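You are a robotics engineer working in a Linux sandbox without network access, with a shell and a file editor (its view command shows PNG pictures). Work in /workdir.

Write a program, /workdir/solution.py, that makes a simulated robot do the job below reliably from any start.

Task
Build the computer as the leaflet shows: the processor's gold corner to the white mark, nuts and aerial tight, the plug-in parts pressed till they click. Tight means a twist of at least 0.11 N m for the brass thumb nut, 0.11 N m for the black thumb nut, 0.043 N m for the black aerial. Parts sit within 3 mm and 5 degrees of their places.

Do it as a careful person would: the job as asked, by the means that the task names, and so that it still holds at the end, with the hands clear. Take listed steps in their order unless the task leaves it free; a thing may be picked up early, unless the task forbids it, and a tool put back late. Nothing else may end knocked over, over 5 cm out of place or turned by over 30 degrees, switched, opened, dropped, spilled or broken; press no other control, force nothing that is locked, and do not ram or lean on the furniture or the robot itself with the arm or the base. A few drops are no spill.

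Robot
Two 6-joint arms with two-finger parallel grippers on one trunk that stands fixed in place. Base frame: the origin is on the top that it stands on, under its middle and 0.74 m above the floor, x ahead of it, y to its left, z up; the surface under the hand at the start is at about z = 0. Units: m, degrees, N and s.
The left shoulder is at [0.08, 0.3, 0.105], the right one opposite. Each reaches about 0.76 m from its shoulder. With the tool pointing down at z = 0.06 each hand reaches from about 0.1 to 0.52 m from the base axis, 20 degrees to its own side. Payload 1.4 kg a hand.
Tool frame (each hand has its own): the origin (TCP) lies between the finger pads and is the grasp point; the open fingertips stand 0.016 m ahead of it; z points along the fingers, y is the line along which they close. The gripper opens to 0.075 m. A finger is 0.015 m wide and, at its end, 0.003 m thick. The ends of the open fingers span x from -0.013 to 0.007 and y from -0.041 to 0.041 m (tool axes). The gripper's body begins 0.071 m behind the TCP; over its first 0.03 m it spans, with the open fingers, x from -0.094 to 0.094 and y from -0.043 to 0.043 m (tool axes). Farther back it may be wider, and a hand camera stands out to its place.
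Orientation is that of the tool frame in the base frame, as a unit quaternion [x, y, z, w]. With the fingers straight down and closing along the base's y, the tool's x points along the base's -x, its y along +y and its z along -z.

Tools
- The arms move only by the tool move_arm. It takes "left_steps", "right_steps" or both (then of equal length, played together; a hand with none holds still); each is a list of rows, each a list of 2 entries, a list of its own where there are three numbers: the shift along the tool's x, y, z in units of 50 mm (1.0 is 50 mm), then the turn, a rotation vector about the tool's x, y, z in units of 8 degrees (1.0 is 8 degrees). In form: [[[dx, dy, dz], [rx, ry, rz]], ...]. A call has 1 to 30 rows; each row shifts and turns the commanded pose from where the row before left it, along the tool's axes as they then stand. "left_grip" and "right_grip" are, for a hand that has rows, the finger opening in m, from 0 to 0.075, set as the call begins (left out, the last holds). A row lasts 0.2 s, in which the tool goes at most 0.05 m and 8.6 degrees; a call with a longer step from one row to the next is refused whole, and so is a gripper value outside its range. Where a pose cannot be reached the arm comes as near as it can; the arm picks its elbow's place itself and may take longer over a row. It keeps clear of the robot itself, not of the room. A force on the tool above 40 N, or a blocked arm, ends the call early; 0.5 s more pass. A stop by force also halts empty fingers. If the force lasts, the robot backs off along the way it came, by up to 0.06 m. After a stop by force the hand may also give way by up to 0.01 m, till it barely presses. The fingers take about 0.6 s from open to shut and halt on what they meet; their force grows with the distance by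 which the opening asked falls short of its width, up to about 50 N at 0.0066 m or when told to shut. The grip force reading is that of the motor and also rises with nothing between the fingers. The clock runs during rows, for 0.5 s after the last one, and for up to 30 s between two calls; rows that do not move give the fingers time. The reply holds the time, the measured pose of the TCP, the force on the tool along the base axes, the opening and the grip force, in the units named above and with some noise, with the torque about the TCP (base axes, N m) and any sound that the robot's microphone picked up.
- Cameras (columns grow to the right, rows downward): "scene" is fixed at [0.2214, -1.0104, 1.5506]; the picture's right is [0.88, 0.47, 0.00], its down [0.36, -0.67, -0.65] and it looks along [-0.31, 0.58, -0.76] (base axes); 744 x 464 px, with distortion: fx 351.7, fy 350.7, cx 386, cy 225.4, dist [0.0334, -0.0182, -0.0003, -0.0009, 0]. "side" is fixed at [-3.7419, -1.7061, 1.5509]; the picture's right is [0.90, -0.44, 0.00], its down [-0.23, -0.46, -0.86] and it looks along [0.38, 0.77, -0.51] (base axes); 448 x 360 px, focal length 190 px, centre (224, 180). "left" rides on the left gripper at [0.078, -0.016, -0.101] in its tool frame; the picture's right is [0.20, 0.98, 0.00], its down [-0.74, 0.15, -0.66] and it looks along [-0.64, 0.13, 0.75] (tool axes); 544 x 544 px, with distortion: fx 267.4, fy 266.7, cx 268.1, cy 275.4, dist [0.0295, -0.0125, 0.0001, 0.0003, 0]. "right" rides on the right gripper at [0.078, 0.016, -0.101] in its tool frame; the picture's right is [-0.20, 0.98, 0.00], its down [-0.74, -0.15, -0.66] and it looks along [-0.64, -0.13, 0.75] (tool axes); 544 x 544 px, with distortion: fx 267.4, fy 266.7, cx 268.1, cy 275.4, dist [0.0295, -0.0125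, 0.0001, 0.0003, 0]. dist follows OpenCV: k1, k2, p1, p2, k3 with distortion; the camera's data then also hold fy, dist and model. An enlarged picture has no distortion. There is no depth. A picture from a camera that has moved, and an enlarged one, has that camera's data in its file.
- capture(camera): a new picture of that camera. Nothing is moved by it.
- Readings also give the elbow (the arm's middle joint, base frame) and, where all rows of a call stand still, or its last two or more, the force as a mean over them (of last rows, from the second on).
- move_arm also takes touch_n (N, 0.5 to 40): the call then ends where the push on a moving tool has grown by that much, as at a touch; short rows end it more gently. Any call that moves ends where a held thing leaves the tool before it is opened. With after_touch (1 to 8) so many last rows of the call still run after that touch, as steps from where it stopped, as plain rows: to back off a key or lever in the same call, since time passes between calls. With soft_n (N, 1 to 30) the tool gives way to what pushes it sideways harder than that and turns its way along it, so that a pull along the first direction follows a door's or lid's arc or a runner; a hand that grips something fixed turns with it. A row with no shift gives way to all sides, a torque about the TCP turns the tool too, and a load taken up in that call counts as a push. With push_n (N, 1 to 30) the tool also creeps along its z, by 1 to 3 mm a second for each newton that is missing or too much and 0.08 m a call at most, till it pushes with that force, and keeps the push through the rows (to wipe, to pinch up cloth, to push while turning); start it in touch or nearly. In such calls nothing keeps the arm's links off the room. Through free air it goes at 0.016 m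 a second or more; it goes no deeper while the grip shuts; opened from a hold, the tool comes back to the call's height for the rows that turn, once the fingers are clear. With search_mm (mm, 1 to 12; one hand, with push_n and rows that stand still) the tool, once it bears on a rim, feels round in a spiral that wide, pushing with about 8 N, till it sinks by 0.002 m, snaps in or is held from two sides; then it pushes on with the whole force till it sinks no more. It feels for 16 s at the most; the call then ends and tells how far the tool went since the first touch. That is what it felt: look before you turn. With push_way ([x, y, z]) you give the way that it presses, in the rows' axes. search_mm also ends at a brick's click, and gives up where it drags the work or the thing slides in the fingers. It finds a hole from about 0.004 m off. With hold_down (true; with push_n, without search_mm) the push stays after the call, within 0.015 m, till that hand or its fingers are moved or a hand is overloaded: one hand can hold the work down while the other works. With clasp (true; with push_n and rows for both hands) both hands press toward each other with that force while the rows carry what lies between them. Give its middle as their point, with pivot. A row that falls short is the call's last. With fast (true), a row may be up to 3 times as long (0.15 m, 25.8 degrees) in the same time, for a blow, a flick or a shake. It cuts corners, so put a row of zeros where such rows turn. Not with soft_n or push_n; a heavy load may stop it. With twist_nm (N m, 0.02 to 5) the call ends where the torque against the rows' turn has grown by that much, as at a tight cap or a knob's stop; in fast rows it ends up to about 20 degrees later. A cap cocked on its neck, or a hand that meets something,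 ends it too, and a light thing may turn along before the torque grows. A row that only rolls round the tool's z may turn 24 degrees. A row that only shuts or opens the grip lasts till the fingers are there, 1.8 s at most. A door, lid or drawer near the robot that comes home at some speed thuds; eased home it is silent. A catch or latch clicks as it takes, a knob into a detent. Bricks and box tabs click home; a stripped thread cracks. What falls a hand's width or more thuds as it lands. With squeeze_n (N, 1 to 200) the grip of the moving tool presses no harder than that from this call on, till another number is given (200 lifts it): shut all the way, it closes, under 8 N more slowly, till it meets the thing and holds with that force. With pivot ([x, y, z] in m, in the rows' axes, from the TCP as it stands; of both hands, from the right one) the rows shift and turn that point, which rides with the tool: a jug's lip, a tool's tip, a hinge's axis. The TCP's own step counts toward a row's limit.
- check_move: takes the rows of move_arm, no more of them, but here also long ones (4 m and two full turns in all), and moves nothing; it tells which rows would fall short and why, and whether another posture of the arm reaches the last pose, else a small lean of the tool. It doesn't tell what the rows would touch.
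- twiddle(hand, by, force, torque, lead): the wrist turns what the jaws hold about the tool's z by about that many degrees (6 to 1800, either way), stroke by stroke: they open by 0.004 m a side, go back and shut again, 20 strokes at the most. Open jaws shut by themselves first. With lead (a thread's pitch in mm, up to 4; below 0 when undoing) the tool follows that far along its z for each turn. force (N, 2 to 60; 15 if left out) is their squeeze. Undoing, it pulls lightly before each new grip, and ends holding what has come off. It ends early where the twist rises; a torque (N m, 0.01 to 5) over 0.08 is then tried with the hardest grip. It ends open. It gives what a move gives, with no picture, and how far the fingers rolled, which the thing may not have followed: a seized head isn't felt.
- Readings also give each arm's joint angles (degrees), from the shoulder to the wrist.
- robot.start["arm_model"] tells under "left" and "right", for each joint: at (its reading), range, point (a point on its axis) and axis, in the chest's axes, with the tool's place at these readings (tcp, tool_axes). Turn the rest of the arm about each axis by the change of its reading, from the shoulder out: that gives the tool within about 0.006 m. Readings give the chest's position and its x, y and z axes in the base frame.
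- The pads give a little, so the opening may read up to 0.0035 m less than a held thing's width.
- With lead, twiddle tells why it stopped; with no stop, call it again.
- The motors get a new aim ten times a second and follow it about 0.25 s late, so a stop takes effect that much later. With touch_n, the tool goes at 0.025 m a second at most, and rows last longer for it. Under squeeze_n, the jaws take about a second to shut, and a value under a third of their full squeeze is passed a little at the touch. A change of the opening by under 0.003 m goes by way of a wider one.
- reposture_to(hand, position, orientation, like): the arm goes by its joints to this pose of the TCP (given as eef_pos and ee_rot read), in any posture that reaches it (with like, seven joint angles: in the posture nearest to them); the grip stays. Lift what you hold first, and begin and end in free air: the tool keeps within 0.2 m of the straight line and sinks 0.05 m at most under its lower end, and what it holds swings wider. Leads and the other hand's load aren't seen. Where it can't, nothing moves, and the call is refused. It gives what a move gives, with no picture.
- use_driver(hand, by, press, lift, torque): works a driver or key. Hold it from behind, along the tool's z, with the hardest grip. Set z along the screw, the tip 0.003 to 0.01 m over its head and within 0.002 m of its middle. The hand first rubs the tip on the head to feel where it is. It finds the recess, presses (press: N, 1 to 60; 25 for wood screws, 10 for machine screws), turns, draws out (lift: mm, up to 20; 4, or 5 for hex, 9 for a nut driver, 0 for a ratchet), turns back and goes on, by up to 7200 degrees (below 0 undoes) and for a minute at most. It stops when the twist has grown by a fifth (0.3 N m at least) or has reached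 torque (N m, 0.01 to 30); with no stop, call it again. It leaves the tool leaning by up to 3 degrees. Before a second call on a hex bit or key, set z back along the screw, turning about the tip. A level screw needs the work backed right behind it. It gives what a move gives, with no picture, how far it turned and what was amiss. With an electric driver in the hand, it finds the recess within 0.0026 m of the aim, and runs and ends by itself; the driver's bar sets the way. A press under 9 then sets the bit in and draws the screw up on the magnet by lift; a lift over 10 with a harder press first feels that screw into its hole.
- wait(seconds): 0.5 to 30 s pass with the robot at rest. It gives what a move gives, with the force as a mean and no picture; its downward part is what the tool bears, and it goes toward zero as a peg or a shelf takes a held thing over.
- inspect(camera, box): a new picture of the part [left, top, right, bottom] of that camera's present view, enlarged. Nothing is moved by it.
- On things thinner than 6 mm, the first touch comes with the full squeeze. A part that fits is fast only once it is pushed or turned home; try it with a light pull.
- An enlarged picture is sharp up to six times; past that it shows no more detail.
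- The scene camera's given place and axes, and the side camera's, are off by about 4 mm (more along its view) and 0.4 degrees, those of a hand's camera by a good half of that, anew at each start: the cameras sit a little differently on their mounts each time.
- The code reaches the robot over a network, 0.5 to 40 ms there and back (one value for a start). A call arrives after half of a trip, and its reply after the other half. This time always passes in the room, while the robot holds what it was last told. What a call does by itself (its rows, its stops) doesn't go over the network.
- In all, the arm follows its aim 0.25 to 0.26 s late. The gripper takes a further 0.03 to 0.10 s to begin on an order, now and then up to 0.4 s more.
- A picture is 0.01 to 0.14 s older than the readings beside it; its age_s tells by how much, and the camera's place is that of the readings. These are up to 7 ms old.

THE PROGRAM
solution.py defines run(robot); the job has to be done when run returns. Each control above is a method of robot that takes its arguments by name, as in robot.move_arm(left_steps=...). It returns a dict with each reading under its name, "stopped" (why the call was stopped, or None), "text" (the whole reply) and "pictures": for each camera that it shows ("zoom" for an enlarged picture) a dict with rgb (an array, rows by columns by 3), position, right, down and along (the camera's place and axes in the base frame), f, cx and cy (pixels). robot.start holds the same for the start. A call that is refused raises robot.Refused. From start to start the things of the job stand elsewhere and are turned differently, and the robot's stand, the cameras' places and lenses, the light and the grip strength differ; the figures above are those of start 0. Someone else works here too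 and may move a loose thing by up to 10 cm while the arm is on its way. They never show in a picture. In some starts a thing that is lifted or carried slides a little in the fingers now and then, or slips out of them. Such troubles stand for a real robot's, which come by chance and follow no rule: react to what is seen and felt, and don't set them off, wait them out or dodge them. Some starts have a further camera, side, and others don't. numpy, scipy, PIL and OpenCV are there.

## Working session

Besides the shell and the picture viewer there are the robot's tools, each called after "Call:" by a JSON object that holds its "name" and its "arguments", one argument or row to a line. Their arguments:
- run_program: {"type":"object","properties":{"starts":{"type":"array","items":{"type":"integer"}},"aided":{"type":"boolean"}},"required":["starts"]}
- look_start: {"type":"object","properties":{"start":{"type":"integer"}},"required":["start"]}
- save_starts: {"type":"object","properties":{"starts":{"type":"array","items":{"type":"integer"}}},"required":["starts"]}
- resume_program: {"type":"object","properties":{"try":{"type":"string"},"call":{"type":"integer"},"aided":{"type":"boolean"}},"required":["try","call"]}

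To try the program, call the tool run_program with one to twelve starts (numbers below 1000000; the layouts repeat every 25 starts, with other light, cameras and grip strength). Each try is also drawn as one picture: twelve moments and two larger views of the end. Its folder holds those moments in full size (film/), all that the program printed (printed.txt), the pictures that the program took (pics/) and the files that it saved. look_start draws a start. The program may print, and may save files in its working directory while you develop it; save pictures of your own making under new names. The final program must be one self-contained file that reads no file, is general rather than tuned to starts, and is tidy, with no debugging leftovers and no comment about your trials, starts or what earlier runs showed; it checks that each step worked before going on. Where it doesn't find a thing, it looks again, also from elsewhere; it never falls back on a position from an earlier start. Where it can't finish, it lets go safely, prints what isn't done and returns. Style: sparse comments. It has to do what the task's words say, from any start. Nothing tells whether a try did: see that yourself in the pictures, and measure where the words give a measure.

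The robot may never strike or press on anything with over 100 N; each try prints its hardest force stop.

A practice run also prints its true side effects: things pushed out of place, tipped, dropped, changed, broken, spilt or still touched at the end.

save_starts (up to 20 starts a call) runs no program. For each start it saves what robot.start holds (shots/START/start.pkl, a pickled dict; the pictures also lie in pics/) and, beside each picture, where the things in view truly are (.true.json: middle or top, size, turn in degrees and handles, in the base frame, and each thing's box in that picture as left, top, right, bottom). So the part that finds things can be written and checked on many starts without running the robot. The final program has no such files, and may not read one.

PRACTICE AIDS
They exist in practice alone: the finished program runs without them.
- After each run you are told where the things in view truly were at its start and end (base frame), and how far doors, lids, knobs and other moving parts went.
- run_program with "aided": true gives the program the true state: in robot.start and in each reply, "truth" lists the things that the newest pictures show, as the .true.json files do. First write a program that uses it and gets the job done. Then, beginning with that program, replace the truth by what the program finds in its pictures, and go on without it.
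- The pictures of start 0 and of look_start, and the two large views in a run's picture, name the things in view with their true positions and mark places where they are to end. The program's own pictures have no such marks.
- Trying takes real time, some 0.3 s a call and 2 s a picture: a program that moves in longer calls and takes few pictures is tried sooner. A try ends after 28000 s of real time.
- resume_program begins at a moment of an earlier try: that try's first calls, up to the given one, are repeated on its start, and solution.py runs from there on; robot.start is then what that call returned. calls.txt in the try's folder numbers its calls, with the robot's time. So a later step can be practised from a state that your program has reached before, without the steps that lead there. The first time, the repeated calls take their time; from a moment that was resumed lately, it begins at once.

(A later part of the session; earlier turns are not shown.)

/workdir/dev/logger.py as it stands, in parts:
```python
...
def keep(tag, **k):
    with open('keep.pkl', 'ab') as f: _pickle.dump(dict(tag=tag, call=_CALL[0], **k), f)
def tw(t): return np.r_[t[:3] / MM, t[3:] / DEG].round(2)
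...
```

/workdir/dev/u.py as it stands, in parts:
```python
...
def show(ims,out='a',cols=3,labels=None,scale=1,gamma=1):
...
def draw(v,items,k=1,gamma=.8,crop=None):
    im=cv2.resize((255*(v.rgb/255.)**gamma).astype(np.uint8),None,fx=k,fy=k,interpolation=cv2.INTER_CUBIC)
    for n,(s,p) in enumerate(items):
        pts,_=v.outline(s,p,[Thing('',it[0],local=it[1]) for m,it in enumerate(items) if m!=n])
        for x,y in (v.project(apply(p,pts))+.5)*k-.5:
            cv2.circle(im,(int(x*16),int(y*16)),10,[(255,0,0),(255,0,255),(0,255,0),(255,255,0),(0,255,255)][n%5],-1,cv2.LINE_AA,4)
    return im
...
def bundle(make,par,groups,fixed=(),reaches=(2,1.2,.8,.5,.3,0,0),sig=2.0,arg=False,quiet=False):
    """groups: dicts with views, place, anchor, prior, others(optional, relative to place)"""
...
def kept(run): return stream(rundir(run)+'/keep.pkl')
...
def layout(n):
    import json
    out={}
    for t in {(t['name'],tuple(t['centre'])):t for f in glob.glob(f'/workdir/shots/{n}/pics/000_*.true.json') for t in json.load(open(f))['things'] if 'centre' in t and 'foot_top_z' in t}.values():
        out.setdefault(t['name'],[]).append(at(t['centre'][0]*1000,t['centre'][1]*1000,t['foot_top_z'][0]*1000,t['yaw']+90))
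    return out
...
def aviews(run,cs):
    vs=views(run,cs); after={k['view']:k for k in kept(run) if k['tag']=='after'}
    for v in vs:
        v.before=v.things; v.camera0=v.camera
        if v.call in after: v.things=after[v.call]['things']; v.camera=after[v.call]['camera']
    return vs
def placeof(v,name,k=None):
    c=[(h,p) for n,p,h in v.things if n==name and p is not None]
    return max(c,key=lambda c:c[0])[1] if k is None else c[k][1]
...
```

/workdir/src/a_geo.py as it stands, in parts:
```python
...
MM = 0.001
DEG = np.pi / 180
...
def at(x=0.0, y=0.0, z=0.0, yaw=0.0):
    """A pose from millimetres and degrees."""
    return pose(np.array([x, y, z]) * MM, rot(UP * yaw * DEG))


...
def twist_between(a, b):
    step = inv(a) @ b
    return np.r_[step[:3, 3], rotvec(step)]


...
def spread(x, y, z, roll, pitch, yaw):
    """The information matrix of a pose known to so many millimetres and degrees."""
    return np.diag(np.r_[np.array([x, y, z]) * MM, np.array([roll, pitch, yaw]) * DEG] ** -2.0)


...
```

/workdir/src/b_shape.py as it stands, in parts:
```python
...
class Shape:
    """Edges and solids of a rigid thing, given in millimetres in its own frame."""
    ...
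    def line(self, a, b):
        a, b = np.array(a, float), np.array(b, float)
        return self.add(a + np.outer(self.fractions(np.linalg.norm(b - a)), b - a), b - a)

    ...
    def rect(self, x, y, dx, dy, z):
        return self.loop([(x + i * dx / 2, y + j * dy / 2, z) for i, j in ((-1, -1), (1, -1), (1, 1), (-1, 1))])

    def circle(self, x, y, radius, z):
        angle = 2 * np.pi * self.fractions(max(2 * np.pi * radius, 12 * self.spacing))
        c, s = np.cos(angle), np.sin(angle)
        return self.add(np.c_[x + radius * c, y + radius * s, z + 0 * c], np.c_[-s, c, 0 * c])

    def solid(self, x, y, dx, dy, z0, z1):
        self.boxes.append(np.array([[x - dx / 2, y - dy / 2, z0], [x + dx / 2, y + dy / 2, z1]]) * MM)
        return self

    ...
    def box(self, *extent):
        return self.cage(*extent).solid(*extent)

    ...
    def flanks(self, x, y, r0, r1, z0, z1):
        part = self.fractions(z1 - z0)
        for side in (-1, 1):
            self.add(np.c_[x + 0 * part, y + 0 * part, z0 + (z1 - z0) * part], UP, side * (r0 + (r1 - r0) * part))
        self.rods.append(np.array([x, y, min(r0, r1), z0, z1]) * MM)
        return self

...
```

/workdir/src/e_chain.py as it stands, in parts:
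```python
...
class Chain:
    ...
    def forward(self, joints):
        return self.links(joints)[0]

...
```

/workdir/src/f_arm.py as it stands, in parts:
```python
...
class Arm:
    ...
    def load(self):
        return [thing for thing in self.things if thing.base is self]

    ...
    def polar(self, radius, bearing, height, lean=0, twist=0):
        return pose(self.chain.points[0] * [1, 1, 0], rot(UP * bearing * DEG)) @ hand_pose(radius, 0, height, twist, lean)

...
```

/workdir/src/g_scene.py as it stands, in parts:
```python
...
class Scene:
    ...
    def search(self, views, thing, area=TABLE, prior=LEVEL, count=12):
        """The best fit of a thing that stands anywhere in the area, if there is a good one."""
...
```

```bash
cd /workdir && W=130 dev/lg 017_start5 memory | sed '/===== aerial/,$d' | grep -v 'base\|held'; W=130 dev/lg 017_start7 boot | sed '/===== heat/,$d' | grep -v 'base\|held'; grep -h "check main\|TRUE main" runs/017_start*/log.txt
```

```text
[88] ===== memory None
[89] choose memory stick 4.62 (0 0 29 0 -8 0) [2.2, 15.1] (16 18 101 50 92 -2) (48 39 66 66 97 42)
[92] stand 0.84 0.73 (-1.62 -0.06 -0.65 -0.36 -0.18 -0.03)
[92] spot memory stick 0.82 0.51 (-0.11 0.3 0 0 -0.01 -0.18)
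[99] shut 6.2 (0 -0.12 -0.04 0.02 0.24 0.18)
[117]   press 4 (0.01 -0.12 -0.16) (-0.53 0.22 0.03) (-1.1 -1.8 1.5)
[118]   press 4 (0.2 -0.31 -0.35) (-0.53 0.22 0.03) (0.1 -0.8 3.4)
[119] >> move_arm 195.9 None heard: snap
[119]   press 7 (-0.05 -0.68 -1.21) (-0.77 0.32 0.01) (1.7 1.5 6.2)
[120]   press 0 (0.69 -0.57 0.13) (-0.63 0.1 -0.09) (0 0 -2.7)
[122] seated (1.8 -0.63 -0.64 -0.43 -0.02 0.12)
[127] check memory stick 0.7 (1.16 -0.34 -0.35 -0.34 0.53 0.16)
[127] TRUE memory stick (353 25 37) yaw -90.0 tilt 0 (20 54) 
[127] choose memory stick 2.55 (0 0 29 0 -16 0) [1.2, 8.3] (11 9 111 40 92 -7) (49 29 82 55 103 41)
[131] stand 0.77 0.63 (-0.18 -0.95 -0.24 0.18 0.14 -0.31)
[131] spot memory stick 0.83 0.64 (-0.7 0.2 0.01 -0.01 -0.01 -0.17)
[138] shut 6.2 (-0.33 0.45 0.3 0.11 0.45 0.11)
[156]   press 4 (0.57 -0.88 0.5) (-0.36 0.25 0.04) (-5.7 -5.8 1.7)
[157]   press 4 (-0.39 -0.23 0.72) (-0.38 0.36 0.15) (-1.4 -1.5 3.5)
[158] >> move_arm 238.3 None heard: snap
[158]   press 7 (-0.38 -0.62 -0.77) (-0.37 0.36 0.04) (1.1 1 6.8)
[159]   press 0 (0.37 -0.3 0.46) (-0.47 -0.01 0.04) (3.1 1.9 1.7)
[161] seated (1.84 -0.63 0.2 -0.67 -0.01 0.12)
[166] check memory stick 0.69 (0.33 0.2 0.79 0.25 0.85 0.2)
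[166] TRUE memory stick (353 -1 37) yaw -90.0 tilt 0 (20 54) 
[166] ===== network card None
[166] choose network card 5.98 (-4.05 0 50 7.85 -7.85 89.75) [7.9, 21.9] (0 8 107 60 82 -108) (63 33 70 64 86 -33)
[170] stand 0.94 0.73 (0.66 0 -0.05 0.22 0.09 -0.13)
[170] spot network card 0.76 0.52 (0.5 0.35 0.01 0.02 0.1 0.18)
[177] shut 9.0 (-0.39 -0.23 0.08 -0.29 -0.18 0.17)
[195]   press 4 (-0.08 -1.29 0.59) (-0.94 0.8 0.1) (-1.2 -1.1 0)
[196] >> move_arm 281.6 None heard: snap
[196]   press 4 (0.13 -0.81 -1.15) (-0.92 0.63 0.17) (0.8 3.4 3.6)
[197]   press 0 (0.52 0.66 -0.84) (-0.34 0.25 0.15) (1 1 -0.6)
[199] seated (-0.02 -1.56 -1.45 -0.36 0.05 0.25)
[204] check network card 0.5 (0 -1.04 0.06 0.61 -0.28 0.31)
[204] TRUE network card (267 63 51) yaw -90.0 tilt 0 (20 82) 
[204] ===== boot stick None
[204] choose boot stick 5.04 (0 0 42 0 -36 0) [15.7, 22.9] (-2 -21 141 22 84 -17) (54 44 52 57 119 43)
[208] stand 0.9 0.72 (-0.46 0.41 -0.22 0.09 -0.07 0.13)
[208] spot boot stick 0.73 0.58 (0.35 0.38 0.02 -0.04 0.01 -0.99)
[215] shut 17.2 (1.57 0.06 0.92 -0.1 0.49 0.13)
[232]   press 2.5 (-0.81 0.37 7.58) (-0.46 0.49 0.18) (2.7 3.4 3.5)
[233]   press 2.5 (-0.91 0.36 7.5) (-0.46 0.6 0.18) (1.6 2.2 2.9)
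[234]   press 2.5 (-0.21 -0.48 7.4) (-0.42 0.6 0.07) (0.1 0.4 2.5)
[235]   press 2.5 (-1.22 -0.78 7.31) (-0.56 0.6 0.14) (-2.2 -3.2 0.5)
[236]   press 2.5 (-0.12 -1.77 7.59) (-0.9 0.83 0.02) (2.5 4.9 3.7)
[237]   press 2.5 (-0.5 -1.02 7) (-0.95 0.94 0.12) (-2.7 -4.7 0.6)
[239]   press 4 (0.14 -0.38 6.23) (-1.14 0.92 -0.06) (-1 -2.7 2.4)
[240]   press 4 (-0.15 -0.09 6.13) (-1.14 0.92 -0.06) (-1.6 -3 2.3)
[241]   press 7 (-1.36 0.3 3.94) (-1.08 1.14 0.08) (0 0.4 6.7)
[242]   press 10 (-2.88 1.05 1.46) (-1.16 1.4 0.28) (-4.5 -7.7 5.7)
[243] >> move_arm 336.1 None heard: snap
[243]   press 13 (-3.39 0.26 -3.47) (-1.29 1.76 0.22) (0.8 0.4 13.4)
[244]   press 0 (0.41 -0.05 0.61) (-0.87 0.31 -0.06) (-4 -6.2 -0.8)
[246] seated (-0.87 0.52 0.67 -0.73 0.39 -0.31)
[251] check boot stick 0.83 (-2.25 0.49 3.36 -1.03 -3.01 -1.8)
[251] TRUE orange boot stick (423 86 69) yaw -90.0 tilt 1 (43 96) 
[87] ===== boot stick None
[88] choose boot stick 5.11 (0 0 42 0 -36 0) [15.7, 22.9] (-12 -9 133 26 72 -20) (50 44 53 60 115 49)
[91] stand 0.83 0.66 (-0.3 0.49 0.53 0.04 -0.24 0.13)
[91] spot boot stick 0.72 0.55 (0.4 0.6 0.03 -0.01 0.01 0.05)
[98] shut 17.2 (-0.86 0 -0.31 -0.06 0.32 0.06)
[113]   press 2.5 (-0.57 -0.06 8.43) (-0.21 0.77 -0.08) (-2.4 -2.5 1.1)
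[114]   press 2.5 (-0.06 -0.49 7.75) (-0.22 0.77 -0.08) (1.8 2.6 3.9)
[115]   press 2.5 (-0.16 -0.39 7.64) (-0.22 0.77 -0.08) (1 2 3.5)
[116]   press 2.5 (-1.26 -0.5 7.55) (-0.22 0.77 -0.08) (-1.9 -2.4 0.7)
[117]   press 2.5 (-0.5 -1.62 7.85) (-0.22 0.8 -0.08) (2.7 6.1 3.1)
[118]   press 2.5 (-0.88 -0.76 7.49) (-0.39 0.92 0.1) (-1.5 -4.3 1.3)
[119]   press 2.5 (-0.02 0.08 7.7) (-0.36 0.81 -0.01) (0.5 1.1 2.4)
[120]   press 2.5 (0.48 0.79 8.02) (-0.36 0.81 -0.01) (5.5 6.6 4.4)
[121]   press 2.5 (0.12 0.9 7.74) (-0.32 0.78 -0.12) (1.4 2 3.7)
[122]   press 2.5 (-0.78 0.54 7.54) (-0.32 0.78 -0.12) (-0.8 0 2.8)
[123]   press 2.5 (-1.88 -0.78 7.42) (-0.58 0.93 -0.08) (-3.6 -3.4 0.6)
[124]   press 2.5 (-1.73 -1.82 7.44) (-0.78 1.29 -0.13) (-3.2 -3.1 1.1)
[125]   press 2.5 (-0.73 -2.34 7.34) (-0.82 1.29 -0.03) (-3.3 -3 1.6)
[126]   press 2.5 (0.46 -2.52 6.79) (-1.17 1.53 -0.02) (-2.7 -1.2 3.1)
[128]   press 4 (-0.22 -0.11 4.98) (-1.01 1.05 0.14) (1.6 2.8 7.3)
[129]   press 4 (-0.13 -0.17 4.77) (-1.08 1.05 0) (-1.5 -0.9 6.3)
[130]   press 7 (-0.51 -0.54 3.14) (-1.4 1.2 0.26) (0.3 0.9 10)
[131] >> move_arm 209.9 None heard: snap
[131]   press 10 (-1.15 -0.68 -1.41) (-1.76 1.43 0.26) (0.2 2 11.4)
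[132]   press 0 (-0.2 -0.27 0.28) (-1.37 0.95 0.14) (-5.8 -6.8 -0.1)
[134] seated (-1.39 0.38 0.93 -0.86 0.71 -0.01)
[139] check boot stick 0.83 (-1.99 0.36 3.15 -1.6 -3.25 -2.09)
[139] TRUE orange boot stick (423 85 69) yaw -90.0 tilt 1 (43 96) 
[139] ===== processor None
[141] choose processor 4.64 (0 0 7.7 0 -4 0) [30.0, 2.1] (-23 33 83 66 95 75) (33 30 85 64 93 33)
[143] spot processor 0.98 0.74 (-0.87 0.86 -0.06 -0.07 0.11 1.46)
[149] shut 36.3 (-0.19 -0.02 -0.63 0.12 -0.12 0.05)
[167]   press 4 (0.09 0.15 0.12) (0.21 -0.24 0.01) (-0.9 0.2 3.3)
[168]   press 4 (0 0.03 0.14) (0.1 -0.24 0) (-0.1 -0.8 4.4)
[169]   press 6 (0.07 0.16 0) (0.21 -0.13 0.01) (-0.8 0.9 5.8)
[170]   press 0 (0.49 0.64 0.73) (0.09 -0.13 0.12) (-0.1 -0.1 0.4)
[172] seated (0.05 0.05 0.47 0.06 -0.16 0.06)
[177] check processor 0.58 (-0.23 0.16 0.65 0.98 -0.43 0)
[177] TRUE processor (350 83 27) yaw -90.0 tilt 0 (25 29) 
[87] check main board 0.79 (0.87 0.98 0.58 0.32 -0.18 0.01)
[87] TRUE main board (350 55 46) yaw -90.0 tilt 0 (18 74) 
[87] check main board 0.78 (1.15 -0.02 0.14 0.11 -0.2 0)
[87] TRUE main board (351 54 46) yaw -90.0 tilt 0 (18 74) 
[87] check main board 0.78 (1.12 0 0.5 0.28 -0.16 0.04)
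[87] TRUE main board (351 54 46) yaw -90.0 tilt 0 (18 74) 
[88] check main board 0.77 (-0.26 0.11 0.65 0.33 -0.11 0.05)
[88] TRUE main board (349 55 46) yaw -90.0 tilt 0 (18 74) 
[87] check main board 0.76 (-0.14 0.67 0.7 0.32 -0.2 -0.03)
[87] TRUE main board (349 55 46) yaw -90.0 tilt 0 (18 74) 
[87] check main board 0.77 (1.16 -0.08 -0.16 -0.01 -0.28 0)
[87] TRUE main board (351 54 46) yaw -90.0 tilt 0 (18 74) 
```

```bash
cd /workdir && ./py <<'E'
ims=[]
for run,c,name,loc in (('017_start5',251,'boot stick',at(72,30,23.5)),('017_start7',139,'boot stick',at(72,30,23.5)),('017_start3',165,'heat sink',at(0,28,9.3)),('017_start5',204,'network card',at(-76,8)),('017_start3',387,'fan',at(0,28,41.3)),('017_start3',349,'black nut',at(43,28,40.9))):
    v=aviews(run,[c])[0]; B=placeof(v,'main board')
    ims.append(draw(v,[(SHAPES[name],B@loc),(SHAPES['main board'],B)])[::-1,::-1])
show(ims)
E
```

```text
(no output)
```

View /workdir/tmp/a.png

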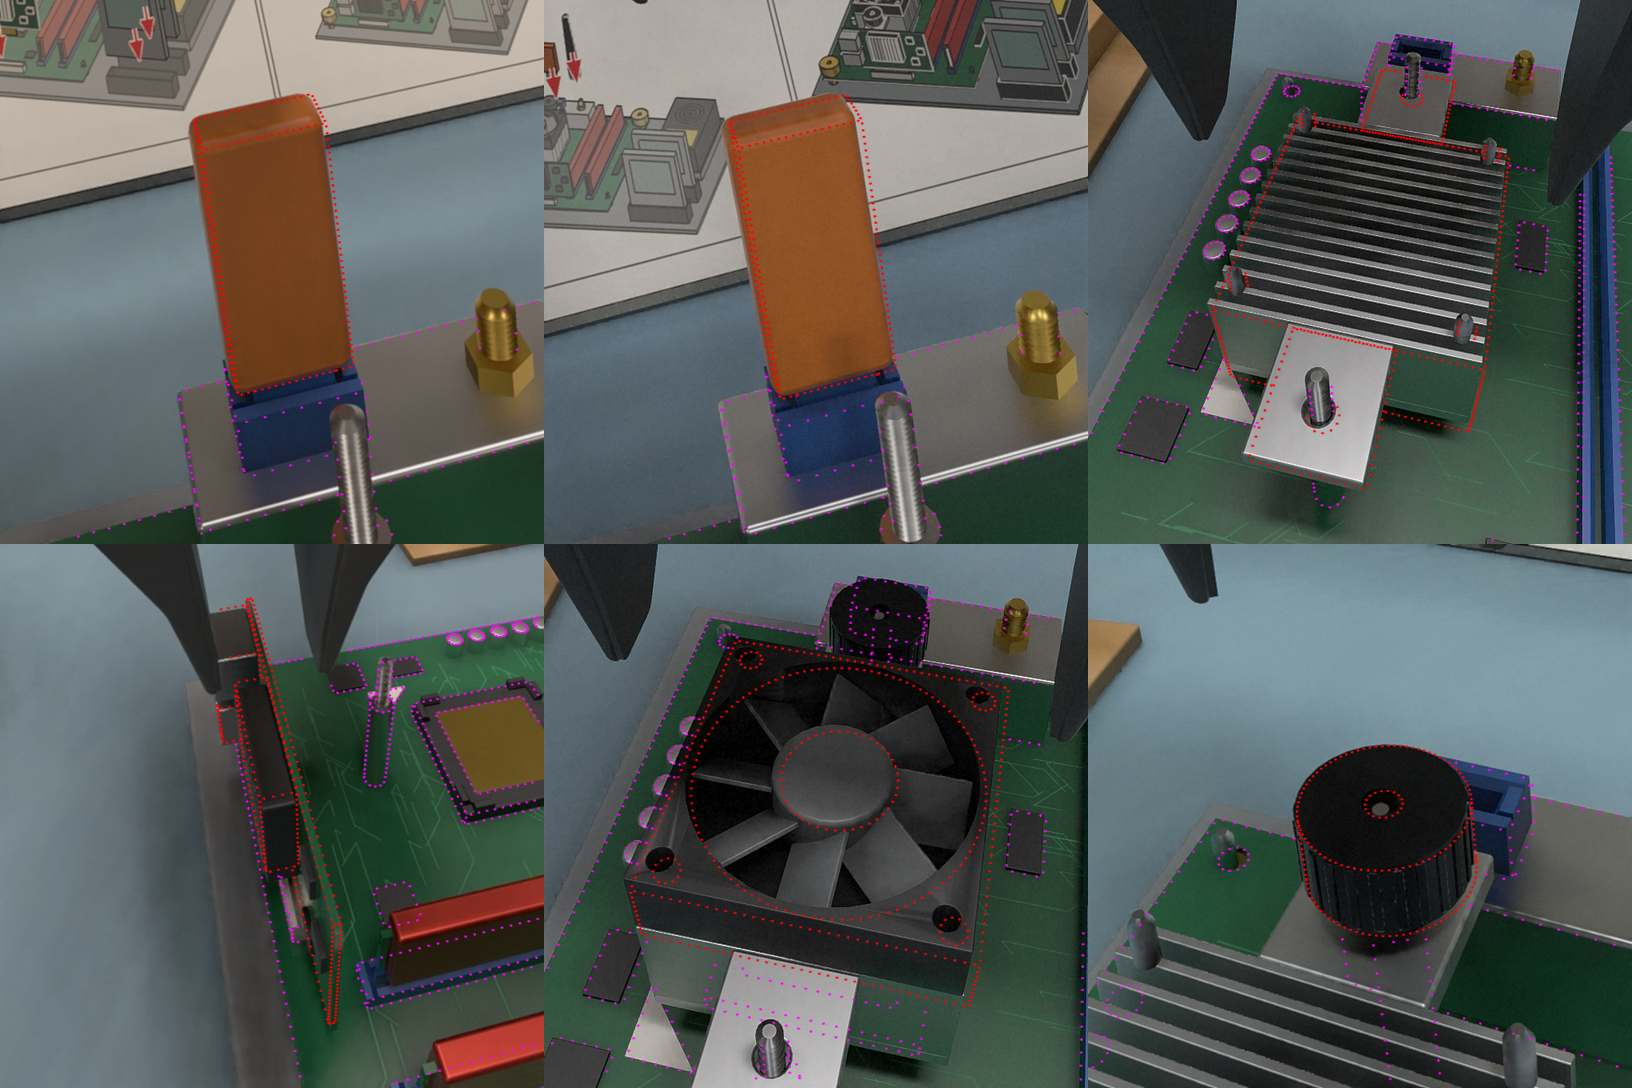

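```bash
cd /workdir && ./py <<'E'
def make(p):
    s=Shape(1.5).box(0,0,p['w'],p['d'],0,p['h'])
    for x in (-1,1):
        s.rect(x*p['ex'],0,p['edx'],p['edy'],p['ez']).solid(x*p['ex'],0,p['edx'],p['edy'],p['eb'],p['ez']).circle(x*43,0,p['r'],p['ez'])
        s.line((x*(p['ex']+p['edx']/2),-10,p['eb']),(x*(p['ex']+p['edx']/2),10,p['eb']))
        for y in (-1,1): s.flanks(x*p['px'],y*p['px'],p['pr'],p['pr'],33,37.5)
    return s
par=dict(w=56,d=56,h=31.5,ex=40.5,edx=24.8,edy=21.3,ez=31.5,eb=28.5,r=2.95,px=23.5,pr=1.7)
G=[]
for run,cs in (('017_start3',(128,143,160,165)),('017_start6',(196,211,241)),('017_start7',(180,)),('016_start0',(130,))):
    for v in aviews(run,cs):
        P=placeof(v,'heat sink')@at(z=-1.5)
        if run=='016_start0': continue
        G.append(dict(views=[v],place=P,anchor=P,prior=spread(2,2,1,.3,.3,2)))
bundle(make,par,G)
print([tw(twist_between(g['anchor'],g['place'])) for g in G])
show([draw(g['views'][0],[(make(par),g['place'])])[::-1,::-1] for g in (G[0],G[1],G[3],G[4],G[5],G[7])])
E
```

```text
w=54.88, d=56.38, h=29.12, ex=40.36, edx=24.67, edy=21.21, ez=30.00, eb=25.66, r=3.03, px=23.47, pr=1.66
share [0.82 0.94 0.85 0.9  0.86 0.91 0.91 0.83] rms 0.45
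[array([ 0.36, -0.13,  1.77, -0.23, -0.06,  0.04]), array([ 0.08, -0.16,  1.81, -0.21,  0.14,  0.05]), array([ 0.07, -0.22,  1.75, -0.25,  0.11,  0.13]), array([ 0.31, -0.19,  1.69, -0.19, -0.11,  0.13]), array([-0.25,  0.19,  1.7 ,  0.27,  0.01,  0.07]), array([-0.13,  0.18,  1.8 ,  0.25, -0.06,  0.08]), array([-0.12,  0.17,  1.81,  0.24, -0.08,  0.08]), array([ 0.27, -0.16,  1.56, -0.25, -0.01,  0.03])]
```

View /workdir/tmp/a.png

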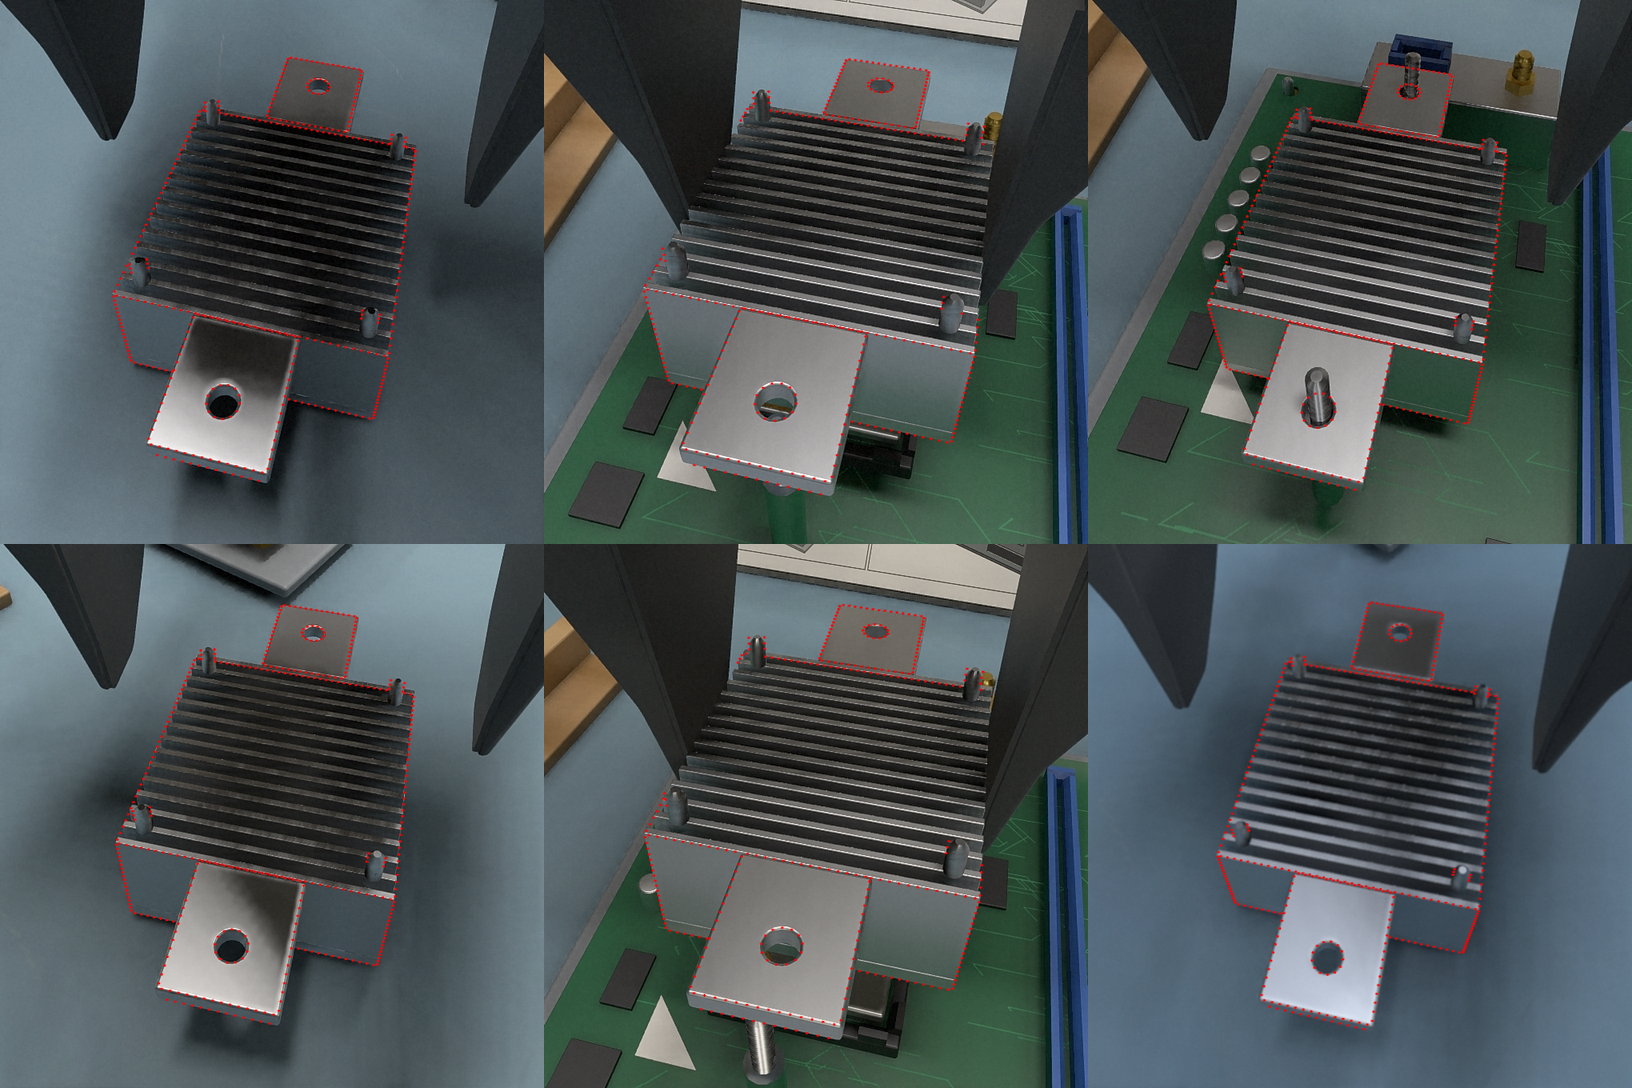

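```bash
cd /workdir && cat > dev/x_self.py <<'E'


def x_self(job):
    arm = job.right; R = job.right.robot._r
    for bearing, z in ((-55, 14), (-30, 14), (0, 14), (30, 14), (55, 14)):
        for lean in (-12, -24, -36):
            for twist in range(-60, 61, 15):
                rs = list(range(200, 69, -5))
                poses = [arm.chain.forward(arm.command)] + [arm.polar(r, bearing, z, lean, twist) for r in rs]
                steps = [twist_between(a, b) for a, b in zip(poses, poses[1:])]
                rows = [[(step[:3] / 0.05).round(6).tolist(), (step[3:] / DEG / 8).round(6).tolist()] for step in steps]
                o = R.check_move(right_steps=rows)
                keep('self', bearing=bearing, z=z, lean=lean, twist=twist, o={k: v for k, v in o.items() if k != 'truth'})
E
python dev/build.py --x dev/x_self.py x_self
```

```text
(no output)
```

Call:
{"name": "run_program", "arguments": {
  "starts": [0],
  "aided": true
}}

```text
start 0: the program ran to its end; ended at 4 s after 135 calls; force stops 0; side effects: none; picture: runs/019_start0/film.png
truly, at the start (base frame, m): main board middle [0.425, 0.275, 0.05], turned -89.0 degrees; processor middle [0.291, 0.465, 0.018], turned -21.0 degrees; heat sink middle [0.16, 0.122, 0.02], turned -23.0 degrees; power supply middle [0.234, -0.243, 0.023], turned 27.0 degrees; black thumb nut middle [0.193, -0.345, 0.008], turned -112.0 degrees; memory stick middle [0.404, -0.196, 0.025], turned -93.0 degrees; disk drive middle [0.464, -0.304, 0.058], turned -93.0 degrees; brass thumb nut middle [0.114, -0.368, 0.008], turned -119.0 degrees; black thumb nut middle [0.268, -0.382, 0.008], turned -112.0 degrees; memory stick middle [0.402, -0.232, 0.025], turned -93.0 degrees; disk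 drive middle [0.422, -0.301, 0.058], turned -93.0 degrees; cooling fan middle [0.246, 0.332, 0.008], turned -88.0 degrees; network card middle [0.374, -0.298, 0.039], turned -93.0 degrees; orange boot stick middle [0.336, -0.27, 0.034], turned -93.0 degrees; black aerial middle [0.333, -0.32, 0.058], turned -93.0 degrees; parts stand middle [0.4, -0.262, 0.013], turned -93.0 degrees
truly, at the end (base frame, m): main board middle [0.425, 0.275, 0.05], turned -89.0 degrees; processor middle [0.291, 0.465, 0.018], turned -21.0 degrees; heat sink middle [0.16, 0.122, 0.02], turned -23.0 degrees; power supply middle [0.234, -0.243, 0.023], turned 27.0 degrees; black thumb nut middle [0.193, -0.345, 0.008], turned -112.0 degrees; memory stick middle [0.404, -0.196, 0.025], turned -93.0 degrees; disk drive middle [0.464, -0.304, 0.058], turned -93.0 degrees; brass thumb nut middle [0.114, -0.368, 0.008], turned -119.0 degrees; black thumb nut middle [0.268, -0.382, 0.008], turned -112.0 degrees; memory stick middle [0.402, -0.232, 0.025], turned -93.0 degrees; disk drive middle [0.422, -0.301, 0.058], turned -93.0 degrees; cooling fan middle [0.246, 0.332, 0.008], turned -88.0 degrees; network card middle [0.374, -0.298, 0.039], turned -93.0 degrees; orange boot stick middle [0.336, -0.27, 0.034], turned -93.0 degrees; black aerial middle [0.333, -0.32, 0.058], turned -93.0 degrees; parts stand middle [0.4, -0.262, 0.013], turned -93.0 degrees
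calls 0 cpu 1
```

```bash
cd /workdir && ./py <<'E'
import re
K=[k for k in kept('019_start0') if k['tag']=='self']
last=None
for k in K:
    t=k['o']['text']; m=re.search(r'short: row ([\d, ]+)\((.*?);',t)
    bad=[int(x) for x in m[1].replace(',',' ').split()] if m else []
    ok=[205-5*i for i in range(1,28) if i not in bad]
    key=(k['bearing'],k['z'],k['lean'])
    if key!=last: print(); print(key,end=' '); last=key
    print(f"{k['twist']}:{min(ok) if ok else '-'}"+('*' if bad and 210-5*min(bad)!=min(ok) else ''),end=' ')
print()
for n in range(25):
    L=layout(n); print(n,[(name[:5],round(np.hypot(p[0,3]-.06,abs(p[1,3])-.3)/MM),round(np.degrees(np.arctan2(p[1,3]-np.sign(p[1,3])*.3,p[0,3]-.06)))) for name in ('brass thumb nut','black thumb nut','power supply','heat sink','cooling fan') for p in L.get(name,[]) if np.hypot(p[0,3]-.06,abs(p[1,3])-.3)<.16],end='; ')
E
```

```text
(-55, 14, -12) -60:145 -45:135 -30:125 -15:115 0:135 15:140 30:140 45:125 60:100 
(-55, 14, -24) -60:140 -45:130 -30:120 -15:110 0:110 15:115 30:120 45:115 60:105 
(-55, 14, -36) -60:135 -45:125 -30:115 -15:105 0:90 15:90 30:95 45:100 60:100 
(-30, 14, -12) -60:115 -45:110 -30:100 -15:110 0:135 15:140 30:140 45:125 60:100 
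(-30, 14, -24) -60:115 -45:105 -30:95 -15:95 0:110 15:115 30:120 45:115 60:105 
(-30, 14, -36) -60:115 -45:100 -30:90 -15:80 0:85 15:90 30:95 45:100 60:100 
(0, 14, -12) -60:100 -45:80 -30:85 -15:110 0:135 15:140 30:135 45:125 60:100 
(0, 14, -24) -60:80 -45:70 -30:75 -15:95 0:110 15:115 30:120 45:115 60:105 
(0, 14, -36) -60:75 -45:70 -30:70 -15:75 0:85 15:90 30:95 45:100 60:100 
(30, 14, -12) -60:100 -45:80 -30:85 -15:110 0:135 15:140 30:140 45:125 60:115 
(30, 14, -24) -60:80 -45:70 -30:75 -15:95 0:110 15:115 30:115 45:115 60:115 
(30, 14, -36) -60:70 -45:70 -30:70 -15:75 0:85 15:90 30:95 45:105 60:115 
(55, 14, -12) -60:100 -45:80 -30:85 -15:110 0:135 15:140 30:140 45:140 60:145 
(55, 14, -24) -60:80 -45:70 -30:80 -15:95 0:110 15:115 30:125 45:130 60:145 
(55, 14, -36) -60:70 -45:70 -30:75 -15:85 0:95 15:105 30:120 45:130 60:140 
0 [('brass', 87, -52), ('black', 140, -19)]; 1 [('power', 149, 48), ('heat ', 147, -62)]; 2 []; 3 []; 4 [('heat ', 147, -21)]; 5 []; 6 [('power', 116, 36), ('heat ', 159, -28), ('cooli', 137, 27)]; 7 [('heat ', 144, -28), ('cooli', 153, 27)]; 8 [('heat ', 139, -54)]; 9 []; 10 [('heat ', 144, -41)]; 11 []; 12 [('heat ', 141, -26)]; 13 []; 14 [('power', 154, 52)]; 15 []; 16 []; 17 []; 18 [('heat ', 143, -41)]; 19 []; 20 [('power', 132, 42), ('cooli', 158, 33)]; 21 [('cooli', 149, 31)]; 22 [('power', 141, 23)]; 23 [('heat ', 159, -40)]; 24 [('heat ', 127, -27)]; 
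```

```bash
cd /workdir && grep -h -B3 -A6 "===== power" runs/016_start*/log.txt | grep -c snap; sed -n '/===== power/,/check/p' runs/016_start7/log.txt | grep -v settle | tail -12 | cut -c1-120; python - <<'E'
import json,glob
s={}
for f in glob.glob('/workdir/shots/*/pics/000_*.true.json'):
    for t in json.load(open(f))['things']:
        if 'size' in t: s.setdefault(t['name'],t['size'])
print(s)
E
grep -h "reposture" -A1 runs/00*/calls.txt | head -8 | cut -c1-250; grep -n "reposture" dev/*.py | head
```

```text
0
[67] held 0.9 0.71 (0 0 0 -0.02 0 0.01)
[67] base 0.92 0.81 (0.03 0.05 -0.04 0.06 -0.06 0)
[77]   press 1.5 (0.09 -0.74 5.71) (-0.71 0.49 0.2) (0.1 -0.1 -2.9)
[81]   press 3 (0.52 -0.83 1.86) (-0.38 0.25 0.22) (1.4 0.8 -0.5)
[82]   press 6 (0.6 -0.85 1.19) (-0.7 0.14 -0.04) (0.6 0.7 2.8)
[83]   press 1 (0.32 -0.35 1.64) (-0.58 0.25 -0.02) (-0.8 -1.9 -3.4)
[84] held 0.93 0.69 (0.06 -0.02 -0.18 -0.27 -0.05 0.05)
[84] base 0.9 0.77 (0.21 0.22 0.25 -0.06 -0.04 -0.18)
[84] held 0.93 0.7 (0.02 0 -0.03 -0.12 0.02 0.01)
[84] base 0.9 0.77 (0 -0.01 0.01 -0.01 0 0)
[84] seated (0.26 -0.38 1.16 -0.94 0.24 0.17)
[88] check power supply 0.74 0.77 (0.47 -0.69 0.79 -1.07 0.31 -0.16)
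{'main board': [0.17, 0.17, 0.056], 'processor': [0.038, 0.038, 0.004], 'heat sink': [0.056, 0.106, 0.039], 'power supply': [0.055, 0.095, 0.045], 'memory stick': [0.007, 0.133, 0.034], 'disk drive': [0.07, 0.01, 0.1], 'black thumb nut': [0.021, 0.021, 0.015], 'cooling fan': [0.056, 0.056, 0.015], 'network card': [0.094, 0.015, 0.062], 'orange boot stick': [0.018, 0.008, 0.052], 'black aerial': [0.014, 0.014, 0.1], 'board rest': [0.14, 0.14, 0.022], 'parts stand': [0.17, 0.17, 0.026], 'pink block': [0.056, 0.056, 0.016], 'computer frame': [0.3, 0.2, 0.032], 'masking tape': [0.112, 0.112, 0.025], 'brass thumb nut': [0.021, 0.021, 0.015], 'leaflet': [0.42, 0.193, 0.265]}
```

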